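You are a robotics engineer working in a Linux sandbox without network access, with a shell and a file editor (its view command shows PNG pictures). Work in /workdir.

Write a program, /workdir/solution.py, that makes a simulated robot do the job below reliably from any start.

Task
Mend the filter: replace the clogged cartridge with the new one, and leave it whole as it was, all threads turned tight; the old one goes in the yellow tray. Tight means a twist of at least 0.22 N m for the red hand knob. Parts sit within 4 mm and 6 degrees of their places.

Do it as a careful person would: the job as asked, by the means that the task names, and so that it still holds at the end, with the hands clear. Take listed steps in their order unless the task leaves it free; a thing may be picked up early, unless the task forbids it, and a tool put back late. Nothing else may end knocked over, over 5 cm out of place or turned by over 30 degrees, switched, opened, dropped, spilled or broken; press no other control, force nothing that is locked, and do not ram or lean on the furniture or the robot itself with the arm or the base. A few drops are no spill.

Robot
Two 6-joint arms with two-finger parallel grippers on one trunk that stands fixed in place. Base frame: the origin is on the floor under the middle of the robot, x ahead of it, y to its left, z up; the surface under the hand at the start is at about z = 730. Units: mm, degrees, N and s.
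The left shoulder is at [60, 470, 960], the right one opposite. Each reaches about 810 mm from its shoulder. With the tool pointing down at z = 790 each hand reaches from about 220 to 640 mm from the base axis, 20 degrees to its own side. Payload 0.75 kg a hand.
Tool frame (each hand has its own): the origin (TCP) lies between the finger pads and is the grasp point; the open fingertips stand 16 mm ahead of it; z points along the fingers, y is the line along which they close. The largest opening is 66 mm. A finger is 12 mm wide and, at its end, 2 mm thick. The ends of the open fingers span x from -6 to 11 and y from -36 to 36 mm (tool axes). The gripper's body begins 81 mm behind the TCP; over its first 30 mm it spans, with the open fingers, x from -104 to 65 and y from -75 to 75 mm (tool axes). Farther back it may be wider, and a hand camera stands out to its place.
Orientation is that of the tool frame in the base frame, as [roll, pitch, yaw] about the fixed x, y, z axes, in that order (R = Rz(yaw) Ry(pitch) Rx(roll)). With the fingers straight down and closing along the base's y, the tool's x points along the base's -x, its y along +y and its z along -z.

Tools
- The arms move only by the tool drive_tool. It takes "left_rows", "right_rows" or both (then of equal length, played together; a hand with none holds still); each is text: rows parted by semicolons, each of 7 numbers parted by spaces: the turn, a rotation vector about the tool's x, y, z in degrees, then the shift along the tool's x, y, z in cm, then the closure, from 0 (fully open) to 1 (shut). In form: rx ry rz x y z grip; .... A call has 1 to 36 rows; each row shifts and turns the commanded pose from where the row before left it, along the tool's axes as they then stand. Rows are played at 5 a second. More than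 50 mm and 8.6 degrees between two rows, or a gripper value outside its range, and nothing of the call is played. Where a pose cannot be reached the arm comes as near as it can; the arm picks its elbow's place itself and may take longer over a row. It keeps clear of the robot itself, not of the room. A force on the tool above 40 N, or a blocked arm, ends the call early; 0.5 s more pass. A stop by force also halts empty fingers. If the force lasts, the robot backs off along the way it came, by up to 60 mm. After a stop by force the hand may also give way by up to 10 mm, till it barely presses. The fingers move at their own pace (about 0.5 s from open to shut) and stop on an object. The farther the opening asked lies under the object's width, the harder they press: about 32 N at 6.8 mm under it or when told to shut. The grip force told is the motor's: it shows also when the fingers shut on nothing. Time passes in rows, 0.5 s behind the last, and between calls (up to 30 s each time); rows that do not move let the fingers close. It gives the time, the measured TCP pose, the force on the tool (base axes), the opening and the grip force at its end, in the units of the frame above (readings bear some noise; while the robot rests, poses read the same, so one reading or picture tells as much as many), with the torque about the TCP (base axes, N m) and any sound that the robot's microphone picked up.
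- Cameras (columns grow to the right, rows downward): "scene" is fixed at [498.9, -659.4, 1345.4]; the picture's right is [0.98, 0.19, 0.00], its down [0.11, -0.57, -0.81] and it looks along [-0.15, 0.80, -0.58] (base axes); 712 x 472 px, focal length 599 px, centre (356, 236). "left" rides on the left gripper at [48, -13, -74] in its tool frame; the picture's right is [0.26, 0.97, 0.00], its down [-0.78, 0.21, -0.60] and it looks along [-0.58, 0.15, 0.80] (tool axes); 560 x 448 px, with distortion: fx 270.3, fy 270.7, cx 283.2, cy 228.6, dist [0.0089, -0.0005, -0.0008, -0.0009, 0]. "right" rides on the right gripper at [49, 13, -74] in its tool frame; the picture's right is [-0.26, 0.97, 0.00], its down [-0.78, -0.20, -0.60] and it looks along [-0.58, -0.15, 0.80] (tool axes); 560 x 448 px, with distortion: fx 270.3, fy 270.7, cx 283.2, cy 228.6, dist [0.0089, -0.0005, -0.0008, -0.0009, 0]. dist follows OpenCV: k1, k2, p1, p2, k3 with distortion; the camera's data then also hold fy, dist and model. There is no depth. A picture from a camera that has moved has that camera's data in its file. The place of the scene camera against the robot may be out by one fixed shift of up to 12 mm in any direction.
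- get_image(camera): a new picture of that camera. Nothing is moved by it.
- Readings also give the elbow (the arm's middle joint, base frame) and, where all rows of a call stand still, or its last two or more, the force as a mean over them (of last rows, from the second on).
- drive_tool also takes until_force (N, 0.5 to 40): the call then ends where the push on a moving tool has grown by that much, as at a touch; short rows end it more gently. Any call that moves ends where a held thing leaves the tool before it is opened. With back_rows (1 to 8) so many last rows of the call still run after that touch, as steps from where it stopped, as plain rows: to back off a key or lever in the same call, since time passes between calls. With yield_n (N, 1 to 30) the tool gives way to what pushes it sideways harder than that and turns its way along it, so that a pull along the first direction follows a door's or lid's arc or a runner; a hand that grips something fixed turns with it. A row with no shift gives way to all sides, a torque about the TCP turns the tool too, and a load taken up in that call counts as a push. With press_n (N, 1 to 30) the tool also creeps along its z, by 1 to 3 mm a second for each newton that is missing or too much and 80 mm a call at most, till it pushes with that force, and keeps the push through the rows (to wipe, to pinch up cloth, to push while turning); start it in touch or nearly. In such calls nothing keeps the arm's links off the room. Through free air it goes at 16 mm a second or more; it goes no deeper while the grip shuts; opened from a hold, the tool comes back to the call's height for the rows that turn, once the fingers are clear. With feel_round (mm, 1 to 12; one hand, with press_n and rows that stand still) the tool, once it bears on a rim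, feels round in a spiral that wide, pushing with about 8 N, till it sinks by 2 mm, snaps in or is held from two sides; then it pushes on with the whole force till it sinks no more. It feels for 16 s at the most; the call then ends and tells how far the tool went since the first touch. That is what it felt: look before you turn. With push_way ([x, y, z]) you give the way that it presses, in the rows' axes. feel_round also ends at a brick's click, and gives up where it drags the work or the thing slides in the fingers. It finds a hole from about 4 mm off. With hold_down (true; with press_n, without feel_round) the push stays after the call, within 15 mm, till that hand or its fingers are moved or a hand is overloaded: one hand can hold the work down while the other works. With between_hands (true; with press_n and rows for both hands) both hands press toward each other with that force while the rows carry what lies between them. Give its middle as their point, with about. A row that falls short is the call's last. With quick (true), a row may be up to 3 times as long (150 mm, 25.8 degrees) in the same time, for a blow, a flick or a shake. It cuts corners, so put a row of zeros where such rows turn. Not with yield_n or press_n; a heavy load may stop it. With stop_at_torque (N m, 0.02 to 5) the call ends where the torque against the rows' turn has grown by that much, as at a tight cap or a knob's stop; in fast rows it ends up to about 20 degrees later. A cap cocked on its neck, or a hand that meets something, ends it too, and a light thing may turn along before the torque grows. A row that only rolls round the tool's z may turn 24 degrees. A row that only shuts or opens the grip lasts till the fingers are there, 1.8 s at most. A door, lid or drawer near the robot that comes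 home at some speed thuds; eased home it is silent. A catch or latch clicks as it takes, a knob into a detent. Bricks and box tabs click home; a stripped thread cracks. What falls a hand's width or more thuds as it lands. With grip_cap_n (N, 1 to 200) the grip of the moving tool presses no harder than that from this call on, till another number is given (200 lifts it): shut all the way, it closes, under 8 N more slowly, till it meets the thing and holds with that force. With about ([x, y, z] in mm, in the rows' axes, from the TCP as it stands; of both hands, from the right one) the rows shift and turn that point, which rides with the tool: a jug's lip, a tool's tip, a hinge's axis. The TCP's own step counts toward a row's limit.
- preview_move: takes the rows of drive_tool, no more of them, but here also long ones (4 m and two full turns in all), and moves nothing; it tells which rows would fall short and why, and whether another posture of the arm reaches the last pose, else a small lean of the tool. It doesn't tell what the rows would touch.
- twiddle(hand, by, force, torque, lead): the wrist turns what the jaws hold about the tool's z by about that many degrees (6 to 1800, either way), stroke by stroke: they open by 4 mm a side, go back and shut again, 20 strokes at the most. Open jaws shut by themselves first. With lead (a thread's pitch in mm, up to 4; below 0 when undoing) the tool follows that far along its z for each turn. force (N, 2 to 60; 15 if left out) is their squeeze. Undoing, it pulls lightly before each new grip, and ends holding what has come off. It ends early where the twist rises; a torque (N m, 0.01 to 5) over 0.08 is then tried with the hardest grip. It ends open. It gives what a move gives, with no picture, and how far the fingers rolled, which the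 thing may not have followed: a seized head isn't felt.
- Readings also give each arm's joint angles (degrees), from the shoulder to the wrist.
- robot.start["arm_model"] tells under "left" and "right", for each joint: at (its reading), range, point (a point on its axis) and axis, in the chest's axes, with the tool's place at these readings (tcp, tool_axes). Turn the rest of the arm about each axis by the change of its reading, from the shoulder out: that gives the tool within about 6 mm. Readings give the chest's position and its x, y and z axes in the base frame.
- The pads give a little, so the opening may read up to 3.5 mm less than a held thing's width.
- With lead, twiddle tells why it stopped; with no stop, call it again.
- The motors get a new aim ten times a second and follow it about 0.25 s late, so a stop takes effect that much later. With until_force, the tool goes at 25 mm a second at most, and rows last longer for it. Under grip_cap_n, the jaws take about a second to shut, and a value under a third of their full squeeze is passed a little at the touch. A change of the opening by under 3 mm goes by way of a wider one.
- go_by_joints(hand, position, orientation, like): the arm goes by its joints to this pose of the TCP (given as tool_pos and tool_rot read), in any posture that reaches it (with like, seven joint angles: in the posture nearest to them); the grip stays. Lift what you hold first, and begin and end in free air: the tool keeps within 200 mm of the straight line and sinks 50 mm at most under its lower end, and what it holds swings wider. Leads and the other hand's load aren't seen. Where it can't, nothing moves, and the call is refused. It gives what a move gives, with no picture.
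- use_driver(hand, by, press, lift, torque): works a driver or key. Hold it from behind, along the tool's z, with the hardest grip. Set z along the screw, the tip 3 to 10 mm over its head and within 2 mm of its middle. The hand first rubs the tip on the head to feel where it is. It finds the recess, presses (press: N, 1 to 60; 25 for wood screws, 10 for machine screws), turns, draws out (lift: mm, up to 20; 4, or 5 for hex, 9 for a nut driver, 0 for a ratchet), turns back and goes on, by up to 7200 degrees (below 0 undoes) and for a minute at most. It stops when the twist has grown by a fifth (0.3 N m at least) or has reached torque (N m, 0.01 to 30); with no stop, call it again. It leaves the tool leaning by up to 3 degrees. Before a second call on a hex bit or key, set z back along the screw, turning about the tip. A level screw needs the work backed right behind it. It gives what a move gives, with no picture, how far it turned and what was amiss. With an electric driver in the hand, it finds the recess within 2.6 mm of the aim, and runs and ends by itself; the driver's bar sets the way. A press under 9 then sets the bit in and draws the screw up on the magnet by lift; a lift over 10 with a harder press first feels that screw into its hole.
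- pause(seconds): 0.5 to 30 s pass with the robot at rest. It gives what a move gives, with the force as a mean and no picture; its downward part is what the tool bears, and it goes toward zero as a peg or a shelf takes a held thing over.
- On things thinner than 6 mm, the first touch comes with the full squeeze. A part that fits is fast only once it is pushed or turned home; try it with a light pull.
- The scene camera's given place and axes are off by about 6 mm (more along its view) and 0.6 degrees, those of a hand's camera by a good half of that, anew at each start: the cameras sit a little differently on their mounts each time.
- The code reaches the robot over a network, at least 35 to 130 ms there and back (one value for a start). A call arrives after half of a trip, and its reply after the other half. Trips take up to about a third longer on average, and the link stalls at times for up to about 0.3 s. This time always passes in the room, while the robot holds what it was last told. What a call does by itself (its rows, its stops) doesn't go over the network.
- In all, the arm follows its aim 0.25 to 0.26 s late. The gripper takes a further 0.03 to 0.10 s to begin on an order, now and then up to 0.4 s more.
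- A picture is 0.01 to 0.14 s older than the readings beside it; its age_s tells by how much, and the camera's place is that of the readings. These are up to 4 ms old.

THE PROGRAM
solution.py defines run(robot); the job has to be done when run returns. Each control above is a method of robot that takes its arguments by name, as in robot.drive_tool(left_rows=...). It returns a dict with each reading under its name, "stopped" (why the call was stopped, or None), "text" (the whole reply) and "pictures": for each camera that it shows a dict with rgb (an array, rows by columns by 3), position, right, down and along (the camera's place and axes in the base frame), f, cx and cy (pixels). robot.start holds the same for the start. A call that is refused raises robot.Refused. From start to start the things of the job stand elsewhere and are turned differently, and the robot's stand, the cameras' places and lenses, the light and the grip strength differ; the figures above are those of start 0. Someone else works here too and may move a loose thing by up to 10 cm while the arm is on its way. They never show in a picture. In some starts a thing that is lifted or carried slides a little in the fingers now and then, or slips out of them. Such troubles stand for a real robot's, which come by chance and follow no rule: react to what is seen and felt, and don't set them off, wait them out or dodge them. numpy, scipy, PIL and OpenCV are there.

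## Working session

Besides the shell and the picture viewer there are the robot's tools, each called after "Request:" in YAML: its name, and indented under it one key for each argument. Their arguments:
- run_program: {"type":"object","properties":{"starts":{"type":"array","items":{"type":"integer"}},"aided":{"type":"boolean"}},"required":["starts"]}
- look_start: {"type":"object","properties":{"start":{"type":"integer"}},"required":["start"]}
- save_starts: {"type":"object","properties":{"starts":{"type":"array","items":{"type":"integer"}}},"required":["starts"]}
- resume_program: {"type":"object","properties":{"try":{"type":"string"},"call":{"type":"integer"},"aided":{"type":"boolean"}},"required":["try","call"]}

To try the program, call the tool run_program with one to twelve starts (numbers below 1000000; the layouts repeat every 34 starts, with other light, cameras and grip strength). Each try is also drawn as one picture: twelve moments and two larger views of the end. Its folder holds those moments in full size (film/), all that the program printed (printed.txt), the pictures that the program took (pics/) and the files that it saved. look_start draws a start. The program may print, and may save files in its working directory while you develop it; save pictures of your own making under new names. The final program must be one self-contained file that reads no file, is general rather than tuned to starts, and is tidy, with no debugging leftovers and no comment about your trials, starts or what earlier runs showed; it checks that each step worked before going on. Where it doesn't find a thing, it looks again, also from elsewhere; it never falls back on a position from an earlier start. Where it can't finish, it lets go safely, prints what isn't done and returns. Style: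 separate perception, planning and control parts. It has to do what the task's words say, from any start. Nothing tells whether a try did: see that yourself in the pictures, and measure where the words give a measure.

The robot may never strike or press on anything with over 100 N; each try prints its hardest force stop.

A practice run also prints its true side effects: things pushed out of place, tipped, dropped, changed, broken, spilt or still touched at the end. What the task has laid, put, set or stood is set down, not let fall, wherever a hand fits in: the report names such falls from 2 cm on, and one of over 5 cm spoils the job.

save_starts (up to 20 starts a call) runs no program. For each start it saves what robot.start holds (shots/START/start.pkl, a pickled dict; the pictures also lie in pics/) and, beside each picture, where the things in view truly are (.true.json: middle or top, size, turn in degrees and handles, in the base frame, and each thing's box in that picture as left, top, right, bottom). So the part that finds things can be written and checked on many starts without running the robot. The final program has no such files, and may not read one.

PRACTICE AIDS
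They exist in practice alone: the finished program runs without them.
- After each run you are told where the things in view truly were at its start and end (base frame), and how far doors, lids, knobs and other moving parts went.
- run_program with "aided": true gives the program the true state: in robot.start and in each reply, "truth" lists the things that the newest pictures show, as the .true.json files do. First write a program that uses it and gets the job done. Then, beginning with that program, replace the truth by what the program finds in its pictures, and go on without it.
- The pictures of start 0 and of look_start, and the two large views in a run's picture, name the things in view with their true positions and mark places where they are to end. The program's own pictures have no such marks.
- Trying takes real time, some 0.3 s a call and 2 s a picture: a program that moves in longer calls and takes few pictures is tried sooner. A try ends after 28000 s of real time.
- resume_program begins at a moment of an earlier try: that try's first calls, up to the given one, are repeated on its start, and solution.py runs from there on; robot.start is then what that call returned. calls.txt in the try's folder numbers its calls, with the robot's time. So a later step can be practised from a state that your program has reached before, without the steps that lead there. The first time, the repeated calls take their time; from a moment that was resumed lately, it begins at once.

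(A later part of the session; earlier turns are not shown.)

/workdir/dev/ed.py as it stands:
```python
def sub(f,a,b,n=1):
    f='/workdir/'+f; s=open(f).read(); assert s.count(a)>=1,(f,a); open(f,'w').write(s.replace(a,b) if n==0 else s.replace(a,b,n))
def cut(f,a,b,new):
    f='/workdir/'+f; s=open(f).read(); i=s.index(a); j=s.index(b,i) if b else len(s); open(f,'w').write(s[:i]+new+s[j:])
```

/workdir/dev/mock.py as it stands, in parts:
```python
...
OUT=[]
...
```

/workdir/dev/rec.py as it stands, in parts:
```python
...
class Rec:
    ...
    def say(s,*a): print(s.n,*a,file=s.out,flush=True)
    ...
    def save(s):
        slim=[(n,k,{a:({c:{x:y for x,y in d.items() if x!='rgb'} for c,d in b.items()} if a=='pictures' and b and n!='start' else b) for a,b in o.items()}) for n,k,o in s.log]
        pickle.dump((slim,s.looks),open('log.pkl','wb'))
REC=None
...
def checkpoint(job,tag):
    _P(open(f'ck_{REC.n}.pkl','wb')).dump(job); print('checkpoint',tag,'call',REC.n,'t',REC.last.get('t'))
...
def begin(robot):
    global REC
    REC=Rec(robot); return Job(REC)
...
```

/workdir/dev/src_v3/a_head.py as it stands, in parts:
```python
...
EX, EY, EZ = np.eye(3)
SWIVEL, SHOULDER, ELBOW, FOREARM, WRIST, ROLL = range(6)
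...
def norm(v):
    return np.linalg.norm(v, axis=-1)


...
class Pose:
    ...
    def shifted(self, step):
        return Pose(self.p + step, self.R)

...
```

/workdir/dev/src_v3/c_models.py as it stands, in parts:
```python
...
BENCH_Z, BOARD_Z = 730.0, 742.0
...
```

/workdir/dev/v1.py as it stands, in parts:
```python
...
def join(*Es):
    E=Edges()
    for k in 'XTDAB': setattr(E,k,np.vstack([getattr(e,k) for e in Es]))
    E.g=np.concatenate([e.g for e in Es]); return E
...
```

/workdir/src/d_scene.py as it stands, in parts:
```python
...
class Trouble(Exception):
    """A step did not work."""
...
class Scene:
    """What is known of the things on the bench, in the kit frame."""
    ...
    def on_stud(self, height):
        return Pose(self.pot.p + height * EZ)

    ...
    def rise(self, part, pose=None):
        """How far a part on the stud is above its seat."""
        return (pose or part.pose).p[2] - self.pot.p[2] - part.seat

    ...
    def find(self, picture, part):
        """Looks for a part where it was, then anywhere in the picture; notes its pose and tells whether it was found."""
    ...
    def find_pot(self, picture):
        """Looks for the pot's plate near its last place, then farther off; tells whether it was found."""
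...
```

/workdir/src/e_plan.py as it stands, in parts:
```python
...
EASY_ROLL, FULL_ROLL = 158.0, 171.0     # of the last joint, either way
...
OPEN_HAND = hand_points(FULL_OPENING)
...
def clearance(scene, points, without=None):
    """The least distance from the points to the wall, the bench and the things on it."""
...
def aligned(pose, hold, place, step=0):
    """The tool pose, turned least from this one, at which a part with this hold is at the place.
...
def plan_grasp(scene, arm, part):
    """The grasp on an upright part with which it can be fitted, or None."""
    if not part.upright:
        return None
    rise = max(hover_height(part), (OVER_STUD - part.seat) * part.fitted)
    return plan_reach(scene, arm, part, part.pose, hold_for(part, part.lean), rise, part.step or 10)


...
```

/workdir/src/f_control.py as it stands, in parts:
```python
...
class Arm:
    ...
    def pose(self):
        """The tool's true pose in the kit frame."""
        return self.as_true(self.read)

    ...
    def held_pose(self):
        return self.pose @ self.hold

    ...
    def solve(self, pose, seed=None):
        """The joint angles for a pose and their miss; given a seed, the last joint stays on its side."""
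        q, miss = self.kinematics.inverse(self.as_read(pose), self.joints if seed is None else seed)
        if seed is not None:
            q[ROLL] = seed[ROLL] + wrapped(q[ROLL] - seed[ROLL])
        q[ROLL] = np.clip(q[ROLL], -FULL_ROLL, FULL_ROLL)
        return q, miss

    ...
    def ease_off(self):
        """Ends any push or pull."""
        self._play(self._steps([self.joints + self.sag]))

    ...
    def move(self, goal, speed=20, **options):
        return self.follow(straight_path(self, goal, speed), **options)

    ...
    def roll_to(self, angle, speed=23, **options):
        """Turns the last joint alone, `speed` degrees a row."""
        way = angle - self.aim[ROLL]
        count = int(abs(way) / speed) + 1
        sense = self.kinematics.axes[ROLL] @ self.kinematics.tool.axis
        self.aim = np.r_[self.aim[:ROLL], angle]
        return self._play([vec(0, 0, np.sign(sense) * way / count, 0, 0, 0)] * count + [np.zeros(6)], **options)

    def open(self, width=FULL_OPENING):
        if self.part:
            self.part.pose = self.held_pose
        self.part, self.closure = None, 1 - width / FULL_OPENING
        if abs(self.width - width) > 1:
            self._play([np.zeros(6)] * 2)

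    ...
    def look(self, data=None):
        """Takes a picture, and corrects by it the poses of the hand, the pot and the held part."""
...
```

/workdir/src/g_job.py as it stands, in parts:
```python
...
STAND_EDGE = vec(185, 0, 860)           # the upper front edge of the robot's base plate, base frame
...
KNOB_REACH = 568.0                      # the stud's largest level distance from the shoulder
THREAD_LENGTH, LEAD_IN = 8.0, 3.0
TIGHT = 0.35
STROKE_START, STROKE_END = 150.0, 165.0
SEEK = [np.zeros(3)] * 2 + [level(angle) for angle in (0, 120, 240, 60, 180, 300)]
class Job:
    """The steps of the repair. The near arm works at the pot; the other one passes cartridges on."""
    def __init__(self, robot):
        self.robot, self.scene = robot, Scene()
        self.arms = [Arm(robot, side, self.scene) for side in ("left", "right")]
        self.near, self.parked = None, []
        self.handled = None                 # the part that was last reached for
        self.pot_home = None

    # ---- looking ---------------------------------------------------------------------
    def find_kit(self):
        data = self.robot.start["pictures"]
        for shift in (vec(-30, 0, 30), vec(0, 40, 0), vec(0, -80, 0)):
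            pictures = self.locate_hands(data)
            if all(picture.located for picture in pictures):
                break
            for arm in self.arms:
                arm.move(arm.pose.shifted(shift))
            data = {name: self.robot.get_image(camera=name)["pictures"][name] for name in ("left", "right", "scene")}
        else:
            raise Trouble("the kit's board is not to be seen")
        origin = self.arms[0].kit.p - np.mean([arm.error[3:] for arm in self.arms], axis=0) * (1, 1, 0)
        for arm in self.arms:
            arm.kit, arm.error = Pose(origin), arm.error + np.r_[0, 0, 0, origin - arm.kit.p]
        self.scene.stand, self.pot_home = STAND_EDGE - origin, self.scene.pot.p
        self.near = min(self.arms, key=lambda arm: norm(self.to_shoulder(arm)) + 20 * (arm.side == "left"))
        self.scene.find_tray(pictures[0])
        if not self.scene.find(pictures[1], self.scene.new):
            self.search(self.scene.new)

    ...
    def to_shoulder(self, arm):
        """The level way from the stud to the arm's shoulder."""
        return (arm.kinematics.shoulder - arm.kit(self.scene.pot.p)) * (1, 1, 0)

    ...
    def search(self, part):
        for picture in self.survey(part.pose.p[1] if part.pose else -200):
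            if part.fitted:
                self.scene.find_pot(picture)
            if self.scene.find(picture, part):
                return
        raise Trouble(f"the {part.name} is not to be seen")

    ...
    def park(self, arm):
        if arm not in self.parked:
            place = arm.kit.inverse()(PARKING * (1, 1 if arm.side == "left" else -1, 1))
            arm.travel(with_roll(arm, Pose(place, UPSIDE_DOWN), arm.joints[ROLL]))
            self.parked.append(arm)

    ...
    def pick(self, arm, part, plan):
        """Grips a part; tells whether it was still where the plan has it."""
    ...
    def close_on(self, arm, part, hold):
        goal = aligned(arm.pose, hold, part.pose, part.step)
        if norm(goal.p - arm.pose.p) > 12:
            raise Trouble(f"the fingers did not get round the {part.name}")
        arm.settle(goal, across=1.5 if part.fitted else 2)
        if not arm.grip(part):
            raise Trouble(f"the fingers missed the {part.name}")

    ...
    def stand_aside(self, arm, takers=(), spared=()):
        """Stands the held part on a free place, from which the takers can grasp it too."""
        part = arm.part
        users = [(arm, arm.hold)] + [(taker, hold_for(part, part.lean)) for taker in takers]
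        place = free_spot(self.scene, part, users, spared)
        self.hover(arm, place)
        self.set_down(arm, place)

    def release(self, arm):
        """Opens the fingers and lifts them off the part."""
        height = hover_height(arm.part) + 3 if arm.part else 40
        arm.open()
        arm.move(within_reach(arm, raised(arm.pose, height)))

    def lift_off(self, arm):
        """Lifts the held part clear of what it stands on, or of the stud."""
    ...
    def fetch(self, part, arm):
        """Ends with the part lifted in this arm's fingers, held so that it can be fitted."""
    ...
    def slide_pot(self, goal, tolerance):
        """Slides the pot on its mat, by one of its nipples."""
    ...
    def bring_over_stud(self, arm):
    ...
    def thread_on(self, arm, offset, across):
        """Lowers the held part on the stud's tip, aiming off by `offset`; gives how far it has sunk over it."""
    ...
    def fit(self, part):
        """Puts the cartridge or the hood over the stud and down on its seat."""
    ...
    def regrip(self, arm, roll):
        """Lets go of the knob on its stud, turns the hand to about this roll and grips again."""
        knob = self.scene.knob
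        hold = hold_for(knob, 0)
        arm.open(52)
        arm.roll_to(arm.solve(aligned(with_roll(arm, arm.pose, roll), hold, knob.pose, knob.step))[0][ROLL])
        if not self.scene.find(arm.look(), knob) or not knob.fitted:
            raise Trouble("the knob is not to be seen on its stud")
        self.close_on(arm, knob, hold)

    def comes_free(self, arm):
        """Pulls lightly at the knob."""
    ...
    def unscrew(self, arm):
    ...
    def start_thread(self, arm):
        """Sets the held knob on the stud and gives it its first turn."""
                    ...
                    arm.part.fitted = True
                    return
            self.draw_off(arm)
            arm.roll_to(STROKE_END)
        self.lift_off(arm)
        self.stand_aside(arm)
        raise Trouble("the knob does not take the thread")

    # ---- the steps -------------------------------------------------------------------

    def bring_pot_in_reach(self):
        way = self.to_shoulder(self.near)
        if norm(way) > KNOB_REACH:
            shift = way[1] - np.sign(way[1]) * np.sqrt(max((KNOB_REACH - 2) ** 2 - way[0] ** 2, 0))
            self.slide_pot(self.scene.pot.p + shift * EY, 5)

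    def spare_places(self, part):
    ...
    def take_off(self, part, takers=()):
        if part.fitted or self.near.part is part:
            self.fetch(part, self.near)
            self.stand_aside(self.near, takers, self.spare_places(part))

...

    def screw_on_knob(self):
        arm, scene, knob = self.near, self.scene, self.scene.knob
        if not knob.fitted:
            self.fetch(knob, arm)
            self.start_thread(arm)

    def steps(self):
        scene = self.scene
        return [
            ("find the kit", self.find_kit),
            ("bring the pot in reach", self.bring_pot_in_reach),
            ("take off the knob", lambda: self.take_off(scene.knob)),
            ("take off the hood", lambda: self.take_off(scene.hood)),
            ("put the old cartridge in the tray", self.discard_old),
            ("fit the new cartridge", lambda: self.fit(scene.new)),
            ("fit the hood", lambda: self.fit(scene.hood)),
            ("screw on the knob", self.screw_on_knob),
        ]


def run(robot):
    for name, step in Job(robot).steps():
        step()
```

```bash
cd /workdir; cat dev/rec.py dev/e4.py dev/e6.py dev/mk.sh dev/mock.py dev/ed.py dev/vl.py; ls runs; cut -c1-230 runs/012*/trace.txt | tail -60
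```

```text
# ---------------- development wrapper ----------------
import pickle, time, traceback, io
np.set_printoptions(precision=1, suppress=True, linewidth=220)
TRUE = {"old cartridge": "clogged cartridge", "new cartridge": "new cartridge", "hood": "filter hood", "knob": "red hand knob", "pot": "dust filter pot", "tray": "yellow tray"}
class Rec:
    def __init__(s, robot, first=0):
        s._r=robot; s.start=robot.start; s.Refused=robot.Refused; s.log=[('start',{},robot.start)]; s.truth={}; s.first=first; s.out=open('trace.txt','w'); s.looks=[]; s.P=None; s.last=robot.start
        s._t(robot.start)
    def _t(s,o):
        for t in o.get('truth',[]) or []:
            if 'centre' in t: s.truth[t['name']]=t
        if 'filter kit board' in s.truth: s.P=vec(*s.truth['filter kit board']['centre'][:2],0)+(10,0,0)
    def __getattr__(s,n):
        if n.startswith('__'): raise AttributeError(n)
        f=getattr(s._r,n)
        def g(**k):
            o=f(**k); s.log.append((n,k,o)); s._t(o)
            if n!='get_image': s.last=o
            return o
        return g
    @property
    def n(s): return s.first+len(s.log)-1
    def say(s,*a): print(s.n,*a,file=s.out,flush=True)
    def tr(s,name):
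        t=s.truth.get(TRUE.get(name))
        return f"T({' '.join('%d'%round(v) for v in vec(*t['centre'])-s.P)} y{t['yaw']:.0f} t{t['tilt']})" if t and s.P is not None else ''
    def save(s):
        slim=[(n,k,{a:({c:{x:y for x,y in d.items() if x!='rgb'} for c,d in b.items()} if a=='pictures' and b and n!='start' else b) for a,b in o.items()}) for n,k,o in s.log]
        pickle.dump((slim,s.looks),open('log.pkl','wb'))
REC=None
def plain(x):
    return {'p':x.p,'R':x.R} if isinstance(x,Pose) else x
def extra(o):
    return ' | '.join(l for l in o['text'].split('\n') if not l.startswith(('t:','left_','right_','chest','left joints allow','right joints allow')))
def wrap(cls,name,before=None,after=None):
    f=getattr(cls,name)
    def g(self,*a,**k):
        if before: before(self,*a,**k)
        try: r=f(self,*a,**k)
        except Trouble as e:
            if cls is Arm and name=='_play': after(self,None,*a,**k)
            raise
        if after: after(self,r,*a,**k)
        return r
    setattr(cls,name,g)
def _after_play(a,r,steps,**k):
    p=a.pose; o=REC.last
    REC.say(f"{a.side[0]} t{o['t']:.1f} r{len(steps)} p{p.p} q{a.joints} F{a.force} Tz{a.torque@p.axis:.2f} w{a.width}", (f"held{a.held_pose.p}{np.degrees(a.held_pose.axis[:2])}" if a.part else f"tilt{np.degrees(p.axis[:2])}"), {x:y for x,y in k.items() if x!='grip_cap_n'} or '', extra(o))
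wrap(Arm,'_play',after=_after_play)
def _after_look(a,pic,data=None):
    REC.looks.append(dict(n=REC.n,side=a.side,data=data or REC.log[-1][2]['pictures'][a.side],tool=plain(a.pose),read=plain(a.read),mount=plain(a.camera.mount),gain=a.camera.gain,width=a.width,part=a.part and a.part.name,hold=plain(a.hold),pot=plain(a.scene.pot),parts={p.name:plain(p.pose) for p in a.scene.parts},truth=dict(REC.truth),P=REC.P,located=pic.located))
    REC.say(f"  look {a.side[0]} {int(pic.located)} b{pic.board.count}/{pic.board.tried} pl{pic.plate.count}/{pic.plate.tried} err{a.error} pot{a.scene.pot.p[:2]} y{bearing(a.scene.pot.R[:,0]):.1f} {REC.tr('pot')}",
            f"hold{a.hold(a.part.grip*EZ)} lean{np.degrees(np.arctan2(a.hold.axis[0],-a.hold.axis[2])):.1f},{np.degrees(a.hold.axis[1]):.1f} mid{a.held_pose(a.part.height/2*EZ)} {REC.tr(a.part.name)}" if a.part else '')
wrap(Arm,'look',after=_after_look)
wrap(HandCamera,'measure_hold',after=lambda s,r,*a: r is None and REC.say('  hold not seen'))
wrap(Scene,'find',after=lambda s,r,pic,part,*a,**k: REC.say(f"  find {part.name} {r}", part.pose is not None and f"{part.middle} tilt{angle_between(part.pose.axis,EZ):.0f} y{bearing(part.pose.R[:,0]):.0f}", REC.tr(part.name)))
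wrap(Scene,'find_stud',after=lambda s,r,pic: s.hood.fitted and REC.say(f'  stud {r.p} play {s.stud_play}'))
wrap(Scene,'find_pot',after=lambda s,r,pic: REC.say(f'  find_pot {r} {s.pot.p} y{bearing(s.pot.R[:,0]):.1f}',REC.tr('pot')))
wrap(Scene,'find_tray',after=lambda s,r,pic: REC.say(f"  tray {r} {s.tray.p} y{bearing(s.tray.R[:,0]):.0f}", REC.tr('tray')))
for _n in [n for n,f in vars(Job).items() if callable(f) and not n.startswith('_') and n not in ('survey','steps','use','to_shoulder','close_on','locate_hands','spare_places','release')]:
    wrap(Job,_n,before=lambda s,*a,_n=_n,**k: REC.say('==',_n,*[getattr(x,'name',getattr(x,'side',x.p if isinstance(x,Pose) else x if isinstance(x,(int,float)) else '')) for x in a]))
class _P(pickle.Pickler):
    def persistent_id(s,o):
        if o is REC: return 'robot'
        if isinstance(o,type) and globals().get(o.__name__) is o and o.__module__!='scipy.spatial.transform._rotation': return 'cls:'+o.__name__
class _U(pickle.Unpickler):
    def persistent_load(s,i): return REC if i=='robot' else globals()[i[4:]]
def checkpoint(job,tag):
    _P(open(f'ck_{REC.n}.pkl','wb')).dump(job); print('checkpoint',tag,'call',REC.n,'t',REC.last.get('t'))
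def restore(robot,path):
    global REC
    REC=Rec(robot,int(path.rsplit('_',1)[1][:-4])); job=_U(open(path,'rb')).load()
    fresh=Job(robot) if 0 else Scene()
    for a,b in zip(job.scene.parts,fresh.parts): a.drums,a.head=b.drums,b.head
    for k,v in vars(fresh).items(): vars(job.scene).setdefault(k,v)
    for k,v in dict(handled=None,pot_home=BOARD_Z*EZ).items(): vars(job).setdefault(k,v)
    if REC.P is None: REC.P=job.arms[0].kit.p.round(-1)
    return job
def begin(robot):
    global REC
    REC=Rec(robot); return Job(REC)
def do_steps(job,first=0,last=99):
    for name,step in job.steps()[first:last]:
        step(); checkpoint(job,name)
def run(robot):
    job=begin(robot)
    try: do_steps(job)
    except Exception: REC.say(traceback.format_exc()); print(traceback.format_exc()[-400:])
    finally: REC.save()
def run(robot):
    job=restore(robot,'/workdir/runs/010_start33/ck_150.pkl')
    arm,knob,scene=job.near,job.scene.knob,job.scene
    try:
        scene.find_stud(arm.look())
        job.screw_on_knob()
        checkpoint(job,'started')
        for k in range(10):
            job.regrip(arm,STROKE_START)
            checkpoint(job,'regripped')
            if not arm.roll_to(-STROKE_END,speed=23 if scene.rise(knob)>2.3 else 5,stop_at_torque=0.1): break
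        checkpoint(job,'seated')
        for k in range(25):
            arm.roll_to(arm.aim[ROLL]-2)
            if abs(arm.twist)>0.42 or arm.aim[ROLL]<-168: break
        arm.look()
        for k in range(22):
            arm.roll_to(arm.aim[ROLL]+2)
        arm.look()
    except Exception: REC.say(traceback.format_exc()); print(traceback.format_exc()[-400:])
    finally: REC.save()
#!/bin/bash
cd /workdir; cat src/*.py dev/rec.py dev/$1 > solution.py; python3 -m py_compile solution.py
"""planning-only check of the job on all layouts: the arms teleport, vision is the truth"""
exec(open('/workdir/dev/lib.py').read())
import json,time
class R: pass
class Pic: located=True
def _play(self,steps,**o):
    self.joints=self.aim.copy(); self.read=self.kinematics.forward(self.joints)
    self.width=2*self.part.head.radius-1 if self.part else 66*(1-self.closure); self.rows=getattr(self,'rows',0)+len(steps)+3; return True
Arm._play=_play
JOINT_SAG*=0; JOINT_SLACK*=0
Arm.look=lambda self,data=None: Pic()
def _grip(self,part):
    self.closure=1; self.part=part; self.hold=self.pose.inverse()@part.pose; self.width=2*part.head.radius-1; return True
Arm.grip=_grip
Scene.find=lambda self,p,part: True
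Scene.find_tray=lambda self,p: True
Job.unscrew=lambda self,arm: None
Job.comes_free=lambda self,arm: False
Job.run_down_knob=lambda self: None
OUT=[]
_sd=Job.set_down
def sd(self,arm,place,*a,**k):
    p=plan_reach(self.scene,arm,arm.part,place,arm.hold,hover_height(arm.part)); OUT.append(f"{arm.side[0]}:{arm.part.name[:3]}->({place.p[0]:.0f},{place.p[1]:.0f})c{p.cost if p else -1:.0f}"+(f"q{arm.solve(p.pose)[0][3:].round()}" if p and p.pose.axis[2]>-.9 else '')); _sd(self,arm,place,*a,**k)
Job.set_down=sd
_pk=Job.pick
def pk(self,arm,part,plan):
    OUT.append(f"{arm.side[0]}^{part.name[:3]} c{plan.cost:.0f}"+(f" lean{np.degrees(np.arctan2(plan.hold.axis[0],-plan.hold.axis[2])):.0f} yz{plan.pose.R[2,1]:.2f} q{arm.solve(plan.pose)[0][3:].round()}" if not part.upright else '')); return _pk(self,arm,part,plan)
Job.pick=pk
def setup(s):
    r=R(); r.start=st=pickle.load(open(f'/workdir/shots/{s}/start.pkl','rb')); T={}
    for c in ('scene','left','right'):
        for t in json.load(open(f'/workdir/shots/{s}/pics/000_{c}.true.json'))['things']:
            if 'centre' in t: T[t['name']]=t
    P=vec(*T['filter kit board']['centre'][:2],0)+(10,0,0); j=Job(r); n=T['new cartridge']
    for a in j.arms: a.kit=Pose(P)
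    j.scene.stand=STAND_EDGE-P
    Rn=turn((n['yaw']+90)*EZ)@turn(n['tilt']*EY); j.scene.new.pose=Pose(vec(*n['centre'])-P-Rn@(42.5*EZ),Rn)
    j.near=min(j.arms,key=lambda a:j.stud_distance(a)+20*(a.side=='left'))
    ex=j.stud_distance(j.near)-KNOB_REACH
    if ex>0: j.scene.move_pot(j.scene.pot.shifted(ex*1.35*EY*(1 if j.near.side=='left' else -1)))
    return j,P
if __name__=='__main__':
  for s in [int(a) for a in sys.argv[1:]] or range(34):
    j,P=setup(s); OUT.clear(); t0=time.time()
    try:
        for name,step in j.steps()[1:]: step()
    except Trouble as e: OUT.append(f'!!! {name}: {e}')
    print(s,P[:2],j.near.side,*OUT,f'{time.time()-t0:.1f}s rows',sum(getattr(a,'rows',0) for a in j.arms),flush=True)
def sub(f,a,b,n=1):
    f='/workdir/'+f; s=open(f).read(); assert s.count(a)>=1,(f,a); open(f,'w').write(s.replace(a,b) if n==0 else s.replace(a,b,n))
def cut(f,a,b,new):
    f='/workdir/'+f; s=open(f).read(); i=s.index(a); j=s.index(b,i) if b else len(s); open(f,'w').write(s[:i]+new+s[j:])
"""view logged looks with the model drawn in: vl.py run cols scale n1 n2 ..."""
exec(open('/workdir/dev/lib.py').read())
def P_(d): return d and Pose(d['p'],d['R'])
def looks(run): return {l['n']:l for l in loadlog(run)[1] if l['n'] or l['side']=='left'}
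def pic_of(l,hold=True):
    cam=HandCamera(P_(l['mount'])); cam.gain=l['gain']; cam.finger_count=999
    p=cam.prepare(l['data'],l['width']); p.camera=P_(l['tool'])@cam.mount; sc=Scene(); sc.pot=P_(l['pot'])
    for part in sc.parts: part.pose=P_(l['parts'][part.name])
    held=next((q for q in sc.parts if q.name==l['part']),None)
    if held: held.pose=P_(l['tool'])@P_(l['hold'])
    return p,sc,cam,held
def overlay(l,S=1,plain=False,box=None):
    p,sc,cam,held=pic_of(l); eye=p.camera.p
    e=board_edges(eye)+pot_edges(sc.pot.inverse()(eye)).placed(sc.pot); vis=lambda pts: p.project(pts[p.camera.inverse()(pts)[:,2]>10])
    parts=[q.edges(q.pose.inverse()(eye)).placed(q.pose).points for q in sc.parts if q.pose is not None]
    return draw(p,[] if plain else [vis(e.points),vis(np.vstack(parts))],S=S,text=f"{l['n']} {l['side']} {l['part']}",box=box)
if __name__=='__main__':
    L=looks(sys.argv[1]); show([overlay(L[abs(int(n))],float(sys.argv[3]),n.startswith('-')) for n in sys.argv[4:]],int(sys.argv[2]))
002_start1
005_start33
006_start33
007_start33
008_start33
009_start33
010_start33
011_start33
012_start33
190 l t338.1 r4 p[ -1.    0.6 898.1] q[ 40.6  29.5  78.7   2.   73.  159.7] F[-4.3  3.3 -1. ] Tz0.02 w51.9 tilt[0.3 0.3]  
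191 l t339.5 r3 p[ -1.    0.5 898.1] q[ 40.7  29.5  78.7   1.9  72.9 159.8] F[-0.6  1.4  0.6] Tz0.03 w36.8 tilt[0.4 0.3]  
192 l t344.9 r16 p[ -0.7   1.  897. ] q[  40.6   29.5   78.9    2.    72.6 -164.2] F[ 0.4  0.1 -0.6] Tz-0.05 w36.8 held[ -0.9   1.3 875.1][-0.5 -0.2] {'stop_at_torque': 0.1} 
192 == regrip left 150.0
193 l t346.0 r2 p[ -0.6   0.9 896.9] q[  40.6   29.5   79.     1.9   72.5 -164.5] F[-1.1  1.6 -0.8] Tz-0.04 w51.9 tilt[0.5 0.2]  
194 l t349.8 r16 p[ -1.    0.6 897.9] q[ 40.6  29.5  78.7   2.   72.9 159.8] F[-3.9  2.2 -1.5] Tz0.03 w51.9 tilt[0.3 0.3]  
195   look l 1 b122/132 pl12/14 err[ 0.9 -2.4 -0.4 -0.3 -2.3 -0.1] pot[-0.2  0.2] y-0.1 T(0 0 813 y-90 t0) 
195   find knob True [ -1.1   0.7 887.2] tilt0 y-96 T(0 0 887 y173 t0)
196 l t351.3 r4 p[ -0.8  -0.4 894.9] q[ 40.6  29.9  78.7   2.2  72.6 160.3] F[1.3 0.5 0.3] Tz0.02 w51.9 tilt[0.1 0.1]  
197 l t352.6 r3 p[ -0.4  -0.4 894.9] q[ 40.5  29.9  78.8   2.3  72.4 160.2] F[ 3.8 -3.2  3.2] Tz0.03 w36.8 tilt[ 0.2 -0.1]  
199 l t368.6 r66 p[ -0.2  -0.2 894. ] q[  40.6   29.8   79.     2.1   72.1 -164.2] F[ 3.1 -3.1  0.2] Tz-0.06 w36.8 held[ -1.3   0.3 874.3][-0.2 -0. ] {'stop_at_torque': 0.1} 
199 == regrip left 150.0
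200 l t370.1 r2 p[ -0.3  -0.2 893.9] q[  40.6   29.8   79.     2.1   72.  -164.2] F[ 0.8 -0.7  0. ] Tz-0.01 w51.9 tilt[ 0.4 -0. ]  
201 l t373.9 r16 p[ -1.   -0.4 895.3] q[ 40.5  29.8  78.8   2.6  72.6 159.3] F[ 1.  -2.2  0.4] Tz0.04 w51.9 tilt[-0.1 -0.2]  
202   look l 1 b117/130 pl13/14 err[ 0.9 -2.4 -0.4 -0.4 -2.1 -0.3] pot[-0.6 -0.4] y-1.0 T(0 -1 813 y-91 t0) 
202   find knob True [ -1.6   0.1 886.1] tilt0 y-61 T(0 -1 886 y-151 t0)
203 l t375.4 r3 p[ -1.2  -0.2 895.1] q[ 40.5  29.8  78.8   2.6  72.5 159.5] F[-2.5  1.3  0. ] Tz-0.05 w36.8 tilt[-0.  -0.1]  
205 l t387.1 r66 p[ -1.3   1.6 894.5] q[ 40.5  29.8  79.    2.2  72.7 -64.3] F[ 3.2 -1.3  1.3] Tz0.20 w36.8 held[ -1.4   1.2 873.5][ 0.  -0.1] {'stop_at_torque': 0.1} stopped in row 10 (left hand): the torque grew by the amount as
206 l t388.1 r2 p[ -1.3   1.5 894.5] q[ 40.5  29.8  79.    2.2  72.7 -64.3] F[-1.8  2.6 -1.4] Tz-0.18 w36.8 held[ -1.4   1.1 873.5][ 0.  -0.1]  
207 l t389.1 r2 p[ -1.3   1.5 894.5] q[ 40.5  29.8  78.9   2.2  72.7 -65.9] F[-2.7  3.2 -0.5] Tz-0.29 w36.8 held[ -1.4   1.  873.5][ 0.1 -0.1]  
208 l t390.1 r2 p[ -1.2   1.5 894.5] q[ 40.5  29.8  79.    2.3  72.6 -67.7] F[-3.1  3.1 -0.3] Tz-0.26 w36.8 held[ -1.3   1.  873.5][ 0.  -0.1]  
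209 l t391.0 r2 p[ -1.2   1.5 894.5] q[ 40.4  29.8  78.9   2.3  72.7 -69.8] F[-3.6  2.3  0.3] Tz-0.34 w36.8 held[ -1.4   1.  873.5][ 0.1 -0. ]  
210 l t392.0 r2 p[ -1.1   1.5 894.5] q[ 40.4  29.9  78.8   2.3  72.8 -71.4] F[-3.6  2.5 -0.5] Tz-0.36 w36.8 held[ -1.3   1.1 873.5][ 0.1 -0.1]  
211 l t392.9 r2 p[ -1.1   1.5 894.5] q[ 40.4  29.9  78.8   2.4  72.8 -73.6] F[-3.6  2.3 -0.7] Tz-0.40 w36.8 held[ -1.4   1.  873.5][ 0.2 -0. ]  
212 l t393.9 r2 p[ -1.    1.5 894.6] q[ 40.4  29.9  78.8   2.4  72.8 -75.8] F[-3.9  1.4  0.1] Tz-0.39 w36.8 held[ -1.3   1.  873.6][ 0.2 -0. ]  
213 l t394.9 r2 p[ -1.    1.3 894.5] q[ 40.4  29.9  78.9   2.4  72.7 -77.6] F[ 0.9 -0.9  4.1] Tz-0.34 w36.8 held[ -1.3   0.8 873.5][0.2 0. ]  
214 l t395.8 r2 p[ -0.9   1.3 894.5] q[ 40.4  29.9  78.8   2.5  72.7 -80.2] F[ 3.2 -2.5  3.8] Tz-0.21 w36.5 held[ -1.2   0.8 873.5][0.2 0.1]  
215 l t396.8 r2 p[ -0.7   1.4 894.3] q[ 40.4  29.9  78.9   2.4  72.6 -82.1] F[-0.9  1.  -0.1] Tz-0.24 w36.2 held[ -1.    1.  873.3][0.2 0. ]  
216 l t397.8 r2 p[ -0.9   1.2 894.3] q[ 40.4  29.9  78.9   2.4  72.6 -83.9] F[ 2.2 -1.9 -0.7] Tz-0.24 w36.0 held[ -1.2   0.7 873.3][0.2 0.1]  
217 l t398.8 r2 p[ -0.7   1.3 894.3] q[ 40.3  29.9  78.9   2.5  72.6 -86.4] F[ 4.4 -2.4 -0.6] Tz-0.13 w35.7 held[ -1.    0.8 873.3][0.2 0.1]  
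218 l t399.7 r2 p[ -0.4   1.7 894.3] q[ 40.3  29.9  78.9   2.4  72.6 -88.5] F[ 4.3 -2.7  1.6] Tz-0.18 w35.4 held[ -0.7   1.3 873.3][0.1 0.1]  
219 l t400.7 r2 p[ -0.6   1.4 894.3] q[ 40.3  29.9  78.8   2.5  72.6 -89.9] F[-0.6 -0.5  0.8] Tz-0.27 w35.4 held[ -1.    1.  873.3][0.2 0.1]  
220 l t401.6 r2 p[ -0.6   1.3 894.3] q[ 40.4  29.9  78.8   2.4  72.6 -91.9] F[-0.9  0.9  0.5] Tz-0.25 w35.1 held[ -1.    0.9 873.3][0.2 0.1]  
221 l t402.6 r2 p[ -0.7   1.4 894.4] q[ 40.3  29.8  78.9   2.5  72.6 -93.5] F[-3.   1.5  0.2] Tz-0.36 w35.1 held[ -1.1   1.  873.4][0.2 0.1]  
222 l t403.6 r2 p[ -0.5   1.7 894.4] q[ 40.3  29.9  78.8   2.6  72.7 -95.4] F[ 1.6 -2.3  0. ] Tz-0.46 w35.1 held[ -0.9   1.3 873.4][0.3 0.1]  
223   hold not seen
223   look l 1 b135/142 pl23/27 err[ 0.9 -2.5 -0.4 -0.6 -3.5 -0.6] pot[-0.8 -0.8] y-1.0 T(0 -1 813 y-91 t0) hold[-0.5  0.   1. ] lean0.1,0.0 mid[ -1.1  -0.1 885.2] T(0 -1 885 y-26 t0)
224 l t404.8 r2 p[ -0.8   0.3 894.1] q[ 40.3  29.9  78.8   2.5  72.7 -95.5] F[ 0.4 -0.6 -0.2] Tz-0.03 w35.1 held[ -1.2  -0.1 873.2][0.2 0. ]  
225 l t405.8 r2 p[ -0.9   0.2 894.1] q[ 40.4  29.9  78.9   2.2  72.6 -94.7] F[ 1.4 -1.  -0.2] Tz0.29 w35.1 held[ -1.2  -0.1 873.2][-0.  -0.2]  
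226 l t406.8 r2 p[ -0.9   0.1 894. ] q[ 40.4  29.9  78.8   2.2  72.7 -92.5] F[ 4.7 -1.7  4.7] Tz0.39 w35.1 held[ -1.2  -0.2 873.1][ 0.  -0.1]  
227 l t407.7 r2 p[ -1.    0.2 894. ] q[ 40.4  29.9  78.9   2.2  72.7 -90.5] F[ 3.9 -1.9  1.9] Tz0.33 w35.1 held[ -1.3  -0.1 873.1][ 0.  -0.2]  
228 l t408.7 r2 p[ -1.    0.2 894. ] q[ 40.4  29.8  78.9   2.2  72.6 -88.6] F[ 1.8 -0.9  2.2] Tz0.29 w35.1 held[ -1.3  -0.2 873.1][-0.  -0.1]  
229 l t409.6 r2 p[ -1.1   0.2 894. ] q[ 40.5  29.8  78.9   2.2  72.6 -86.5] F[ 2.4 -2.1  2.2] Tz0.26 w35.1 held[ -1.3  -0.2 873.1][-0.  -0.1]  
230 l t410.6 r2 p[ -1.1   0.2 894. ] q[ 40.4  29.8  78.9   2.2  72.6 -84.3] F[1.3 0.1 1.8] Tz0.24 w35.1 held[ -1.3  -0.2 873.1][ 0.  -0.1]  
231 l t411.6 r2 p[ -1.1   0.2 894. ] q[ 40.4  29.9  78.9   2.2  72.7 -82. ] F[ 2.1 -0.8  1.5] Tz0.22 w35.1 held[ -1.3  -0.2 873.1][ 0.  -0.1]  
232 l t412.6 r2 p[ -1.2   0.3 894. ] q[ 40.5  29.8  79.    2.1  72.6 -79.9] F[ 2.7 -1.4  2.8] Tz0.17 w35.1 held[ -1.4  -0.1 873.1][-0.1 -0.1]  
233 l t413.5 r2 p[ -1.2   0.3 894. ] q[ 40.4  29.8  79.    2.2  72.6 -78. ] F[ 3.6 -3.   5.7] Tz0.14 w35.1 held[ -1.4  -0.1 873.1][ 0.  -0.1]  
234 l t414.5 r2 p[ -1.2   0.3 894. ] q[ 40.5  29.8  79.    2.2  72.5 -75.8] F[ 4.1 -2.   5.3] Tz0.14 w35.1 held[ -1.3  -0.1 873.1][-0.1 -0.1]  
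235 l t415.5 r2 p[ -1.3   0.3 894. ] q[ 40.4  29.8  79.    2.2  72.5 -73.8] F[ 2.3 -1.1  3.4] Tz0.10 w35.1 held[ -1.4  -0.2 873.1][-0.  -0.1]  
236 l t416.5 r2 p[ -1.4   0.4 894. ] q[ 40.4  29.7  79.1   2.2  72.5 -71.7] F[ 1.4 -0.9  3.7] Tz0.12 w35.1 held[ -1.5  -0.1 873.1][-0.1 -0.1]  
237 l t417.5 r2 p[ -1.4   0.4 894. ] q[ 40.4  29.7  79.1   2.3  72.5 -69.8] F[ 1.9 -1.4  3.2] Tz0.08 w35.1 held[ -1.5  -0.1 873.1][-0. -0.]  
238 l t418.5 r2 p[ -1.5   0.4 894.1] q[ 40.5  29.8  79.    2.2  72.6 -67.3] F[-2.5  2.6 -0.6] Tz-0.00 w35.1 held[ -1.6  -0.  873.2][-0.  -0.1]  
239 l t419.4 r2 p[ -1.6   0.6 894.2] q[ 40.4  29.7  79.2   2.2  72.5 -65.7] F[ 1.7 -1.1  1.1] Tz0.07 w35.1 held[ -1.7   0.1 873.3][-0.  -0.1]  
240 l t420.4 r2 p[ -1.6   0.6 894.2] q[ 40.5  29.7  79.2   2.2  72.5 -63.6] F[ 0.9 -1.1  1.6] Tz0.05 w35.1 held[ -1.6   0.1 873.3][-0.1 -0.1]  
241 l t421.4 r2 p[ -1.6   0.6 894.2] q[ 40.5  29.7  79.1   2.2  72.5 -61.5] F[ 1.9 -1.5  2.2] Tz0.08 w35.1 held[ -1.6   0.1 873.3][-0.1 -0.1]  
242 l t422.3 r2 p[ -1.7   0.6 894.2] q[ 40.4  29.6  79.2   2.2  72.4 -59.7] F[-0.2  1.8  1. ] Tz0.06 w35.1 held[ -1.7   0.1 873.3][-0.1 -0. ]  
243 l t423.3 r2 p[ -1.7   0.6 894.2] q[ 40.4  29.7  79.2   2.2  72.5 -57.5] F[-0.7  2.1  0.1] Tz0.08 w35.1 held[ -1.7   0.1 873.3][-0.  -0.1]  
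244 l t424.3 r2 p[ -1.7   0.6 894.2] q[ 40.5  29.7  79.2   2.2  72.5 -55.8] F[-0.1  0.4  1.4] Tz0.08 w35.1 held[ -1.7   0.1 873.3][-0.1 -0.1]  
245 l t425.2 r2 p[ -1.8   0.5 894.2] q[ 40.5  29.7  79.1   2.2  72.6 -53.4] F[-3.   2.9  0.4] Tz0.03 w35.1 held[ -1.8   0.  873.3][-0.  -0.1]  
246   look l 1 b126/127 pl27/31 err[ 1.  -2.5 -0.5 -0.3 -3.7 -0.9] pot[-0.8 -0.8] y-1.0 T(0 -1 813 y-91 t0) hold[-0.9  0.2  1. ] lean0.5,-0.1 mid[ -1.3  -0.7 884.9] T(0 -1 885 y15 t0)
```

```bash
cd /workdir; cp -r src dev/src_v4; python3 - <<'EOF'
exec(open('/workdir/dev/ed.py').read())
f='src/g_job.py'
sub(f,'''TIGHT = 0.35
''','''TIGHT, TIGHT_ENOUGH = 0.30, 0.25         # the twist aimed at, and the least that is accepted
''')
sub(f,'''        self.pot_home = None
''','''        self.pot_home = None                # where the pot stood, if it had to be slid
''')
sub(f,"self.scene.stand, self.pot_home = STAND_EDGE - origin, self.scene.pot.p","self.scene.stand = STAND_EDGE - origin")
sub(f,'''        """Lets go of the knob on its stud, turns the hand to about this roll and grips again."""''',
'''        """Lets go of the knob on its stud, turns the hand to about this roll and grips again.

        Gives the twist that the empty hand reads after that turn: the friction of its joint.
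        """''')
sub(f,'''        if not self.scene.find(arm.look(), knob) or not knob.fitted:
            raise Trouble("the knob is not to be seen on its stud")
        self.close_on(arm, knob, hold)
''','''        friction = arm.twist
        if not self.scene.find(arm.look(), knob) or not knob.fitted:
            raise Trouble("the knob is not to be seen on its stud")
        self.close_on(arm, knob, hold)
        return friction
''')
sub(f,'''    # ---- the steps ----''','''    def tighten(self, arm, friction):
        """Turns the seated knob on in small steps; tells whether it has become tight."""
        twists = [0.0]
        while len(twists) < 25 and arm.aim[ROLL] > 2 - FULL_ROLL:
            arm.roll_to(arm.aim[ROLL] - 2)
            twists.append(arm.twist - friction)
            if np.mean(twists[-2:]) > TIGHT or (len(twists) > 4 and max(twists) < 0.12):
                break
        arm.ease_off()
        means = np.convolve(twists, np.full(3, 1 / 3))
        return np.mean(twists[-2:]) > TIGHT or (len(twists) == 25 and means.max() > TIGHT_ENOUGH)

    def run_down(self, arm):
        """Turns the knob down its thread, stroke by stroke, and then tight."""
        frictions, rises = [], []
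        for _ in range(16):
            frictions.append(-self.regrip(arm, STROKE_START))
            rises.append(self.scene.rise(self.scene.knob))
            if len(rises) > 3 and rises[-1] > max(3, rises[-4] - 1):
                self.unscrew(arm)
                self.lift_off(arm)
                raise Trouble("the knob does not run down its thread")
            free = arm.roll_to(-STROKE_END, 23 if rises[-1] > 2.3 else 5, stop_at_torque=0.1)
            if not free and rises[-1] < 3 and self.tighten(arm, np.clip(np.mean(frictions), 0, 0.15)):
                return
        raise Trouble("the knob does not get tight")

    # ---- the steps ----''')
sub(f,'''        if norm(way) > KNOB_REACH:
''','''        if norm(way) > KNOB_REACH + 3:
            if self.pot_home is None:
                self.pot_home = self.scene.pot.p
''')
cut(f,'    def screw_on_knob(self):',None,'''    def screw_on_knob(self):
        arm, scene, knob = self.near, self.scene, self.scene.knob
        if knob.fitted:
            plan = plan_grasp(scene, arm, knob)
            if plan is None or not self.pick(arm, knob, plan):
                raise Trouble("the knob could not be gripped")
            if self.comes_free(arm):
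                self.lift_off(arm)
        if not knob.fitted:
            self.fetch(knob, arm)
            self.start_thread(arm)
        self.run_down(arm)
        self.release(arm)
        if not scene.find(arm.look(), knob) or not knob.fitted or scene.rise(knob) > 3:
            raise Trouble("the knob does not sit on the hood")

    def put_pot_back(self):
        if self.pot_home is not None:
            self.slide_pot(self.pot_home, 2.5)

    def clear_hands(self):
        for arm in sorted(self.arms, key=lambda arm: arm is not self.near):
            self.park(arm)

    def steps(self):
        scene = self.scene
        return [
            ("find the kit", self.find_kit),
            ("bring the pot in reach", self.bring_pot_in_reach),
            ("take off the knob", lambda: self.take_off(scene.knob)),
            ("take off the hood", lambda: self.take_off(scene.hood)),
            ("put the old cartridge in the tray", self.discard_old),
            ("fit the new cartridge", lambda: self.fit(scene.new)),
            ("fit the hood", lambda: self.fit(scene.hood)),
            ("screw on the knob", self.screw_on_knob),
            ("put the pot back", self.put_pot_back),
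            ("clear the hands", self.clear_hands),
        ]

    # ---- when a step fails -----------------------------------------------------------

    def come_clear(self):
        """Ends all pushing, and lifts the hands, with any loose part in them, clear of the things."""
        for arm in self.arms:
            if arm not in self.parked:
                arm.ease_off()
                if arm.part in self.scene.parts and not arm.part.fitted:
                    self.lift_off(arm)
                else:
                    self.release(arm)

    def recover(self):
        """Gets ready to try a step again."""
        if self.near is None:
            return
        self.come_clear()
        part = self.handled
        for arm in self.arms:
            if arm not in self.parked:
                picture = arm.look()
                self.scene.find_pot(picture)
                if part and (arm.part is part or self.scene.find(picture, part)):
                    part = None
        if part:
            self.search(part)

    def give_up(self):
        """Stands down what is held and clears the hands, as far as that works."""
        actions = [self.come_clear]
        actions += [lambda arm=arm: arm.part and self.stand_aside(arm) for arm in self.arms]
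        actions += [lambda arm=arm: arm.part and self.lay_down(arm) for arm in self.arms]
        for action in [*actions, self.clear_hands] if self.near else []:
            attempt(self.robot, "letting go", action)

    def lay_down(self, arm):
        """Lowers the held part on whatever is under it and lets go."""
        arm.move(arm.pose.shifted((BENCH_Z - arm.held_pose.p[2]) * EZ), 5, until_force=12)
        self.release(arm)


def attempt(robot, name, *actions):
    """Does the actions one after another; tells whether they all worked."""
    try:
        for action in actions:
            action()
    except (Trouble, robot.Refused) as trouble:
        print(f"{name}: {trouble}")
        return False
    return True


def run(robot):
    job = Job(robot)
    steps = job.steps()
    for index, (name, step) in enumerate(steps):
        if not (attempt(robot, name, step) or any(attempt(robot, name, job.recover, step) for _ in range(RETRIES))):
            job.give_up()
            print("Not done:", "; ".join(name for name, _ in steps[index:]))
            return
    print("The filter is mended and the old cartridge is in the tray.")
''')
sub(f,'''SEEK = ''','''RETRIES = 4
SEEK = ''')
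EOF
cat > dev/e4.py <<'EOF'
_attempt=attempt
def attempt(robot,name,*actions):
    try:
        for action in actions: action()
    except (Trouble,robot.Refused) as e:
        REC.say(f'!!! {name}: {e}'); print(REC.n,f'{name}: {e}'); checkpoint(JOB,'trouble'); return False
    checkpoint(JOB,name); return True
def go(job,first=0,last=99):
    global JOB
    JOB=job; robot=REC; steps=job.steps()
    try:
        for index,(name,step) in list(enumerate(steps))[first:last]:
            if not (attempt(robot,name,step) or any(attempt(robot,name,job.recover,step) for _ in range(RETRIES))):
                job.give_up(); print("Not done:", name); return
        print('DONE')
    except Exception: REC.say(traceback.format_exc()); print(traceback.format_exc()[-600:])
    finally: REC.save()
def run(robot):
    go(begin(robot))
EOF
python3 - <<'EOF'
exec(open('/workdir/dev/ed.py').read())
f='dev/mock.py'
sub(f,'Job.run_down_knob=lambda self: None','''Job.run_down=lambda self,arm: None
Scene.find_pot=lambda self,p: True
Scene.find_stud=lambda self,p: self.on_stud(0)
def _st(self,arm):
    self.bring_over_stud(arm); self.thread_on(arm,0*EZ,1); arm.roll_to(-STROKE_END); arm.move(aligned(arm.pose,arm.hold,self.scene.on_stud(arm.part.seat))); arm.part.fitted=True
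Job.start_thread=_st
_ppg=plan_pot_grasp
def plan_pot_grasp(scene,arm,n):
    p=_ppg(scene,arm,n); OUT.append(f"pot:{arm.side[0]}"+(f"c{p.cost:.0f} at{p.pose.p.round()} q{arm.solve(p.pose)[0][3:].round()} room{clearance(scene,p.pose(OPEN_HAND),n):.0f}" if p else '-')); return p''')
cut(f,'    j.near=min','    return j,P','''    j.near=min(j.arms,key=lambda a:norm(j.to_shoulder(a))+20*(a.side=='left'))
''')
sub(f,"        for name,step in j.steps()[1:]: step()","        for name,step in j.steps()[1:]: step()\n        OUT.append(f'pot{j.scene.pot.p[:2].round()}')")
EOF
cat dev/lib.py; ls shots; time python3 dev/mock.py 33 9 8 1 7
```

```text
import glob,pickle,sys
for _f in sorted(glob.glob('/workdir/src/*.py')): exec(open(_f).read())
np.set_printoptions(precision=2, suppress=True, linewidth=220)
def loadlog(run): return pickle.load(open(glob.glob(f'/workdir/runs/{run}*/log.pkl')[0],'rb'))
def rpose(o,h): return Pose(o[h+'_tool_pos'],Rotation.from_euler('xyz',o[h+'_tool_rot'],degrees=True).as_matrix())
def show(ims,cols=2,out='/tmp/m.png'):
    h=max(i.shape[0] for i in ims); w=max(i.shape[1] for i in ims)
    W=np.zeros((h*((len(ims)+cols-1)//cols),w*cols,3),np.uint8)
    for k,i in enumerate(ims): W[(k//cols)*h:(k//cols)*h+i.shape[0],(k%cols)*w:(k%cols)*w+i.shape[1]]=i
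    cv2.imwrite(out,W[...,::-1])
def draw(pic,pix=(),S=2,box=None,text='',cols=((255,0,255),(0,255,255),(255,255,0),(0,255,0))):
    x0,y0,x1,y1=box or (0,0,*pic.size.astype(int))
    im=cv2.resize(pic.rgb.astype(np.uint8)[y0:y1,x0:x1],None,fx=S,fy=S,interpolation=cv2.INTER_CUBIC)
    for u,col in zip(pix,cols):
        for p in np.reshape(u,(-1,2))-[x0,y0]:
            if abs(p).max()<3000: cv2.circle(im,(int((p[0]+.5)*S*16-8),int((p[1]+.5)*S*16-8)),12,col,-1,cv2.LINE_AA,4)
    cv2.putText(im,text,(3,12),0,.45,(255,0,255))
    return im
def joints_trace(log,h,lo=0,hi=999):
    st=log[0][2]; K=Kinematics(st,h); c=rpose(st,h); qp=K.rest; up=K.rest; out=[]
    for i,(n,k,o) in enumerate(log):
        if n!='drive_tool' or h+'_rows' not in k: continue
        for r in k[h+'_rows'].split(';'):
            r=np.array(r.split(),float); c=c@Pose(r[3:6]*10,turn(r[:3]))
        q,_=K.inverse(rpose(o,h),np.array(o[h+'_joint angles'])[K.joints]); u,_=K.inverse(c,q)
        pose,ax,pt=K._chain(q); tau=np.cross(ax,pose.p-pt)@np.array(o[h+'_force'])/1000+ax@np.array(o[h+'_torque'])
        if lo<=i<=hi: out.append((i,u-up,q-qp,u-q,tau,q))
        qp,up=q,u
    return out
0
1
10
1000
103
11
12
13
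14
15
16
17
18
19
2
20
21
22
23
24
25
26
27
28
29
3
30
31
32
33
34
35
38
4
41
42
44
5
52
6
61
69
7
72
8
9
33 [420. 150.] left l^kno c47 l:kno->(30,120)c60 l^hoo c55 l:hoo->(-80,120)c7 l^old c45 l:old->(0,245)c7 r^new c13 r:new->(-90,-150)c11 l^new c11 !!! fit the new cartridge: the new cartridge does not sit right 1.5s rows 561
9 [420.   0.] right pot:lc67 at[  0.  66. 775.] q[  84.   39. -125.] room7 pot:r- r^kno c83 r:kno->(-80,-240)c58 r^hoo c70 r:hoo->(20,-190)c9 r^old c57 r:old->(-90,0)c11 l^old c11 l:old->(0,245)c8 r^new c8 !!! fit the new cartridge: the new cartridge does not sit right 2.6s rows 687
8 [470.  50.] left pot:lc67 at[  0.  66. 775.] q[  75.   45. -122.] room7 pot:rc68 at[ -0. -66. 775.] q[  71.   41. -107.] room7 l^kno c83 !!! take off the knob: there is no free place for the hood 0.6s rows 144
1 [ 470. -100.] right r^kno c70 r:kno->(-90,-220)c58 r^hoo c59 r:hoo->(0,-150)c9 r^old c46 r:old->(-90,110)c11 l^old c12 l:old->(0,245)c10 r^new c100 lean70 yz0.17 q[-2. 41. 32.] r:new->(-10,-280)c34q[100.  66.  18.] r^new c9 !!! fit the new cartridge: the new cartridge does not sit right 6.0s rows 733
7 [420.  50.] left l^kno c71 l:kno->(40,120)c61 l^hoo c57 l:hoo->(-80,120)c8 l^old c46 l:old->(0,245)c8 !!! fit the new cartridge: the new cartridge is out of reach 1.7s rows 289
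real	0m12.815s
user	0m12.765s
sys	0m0.105s
```

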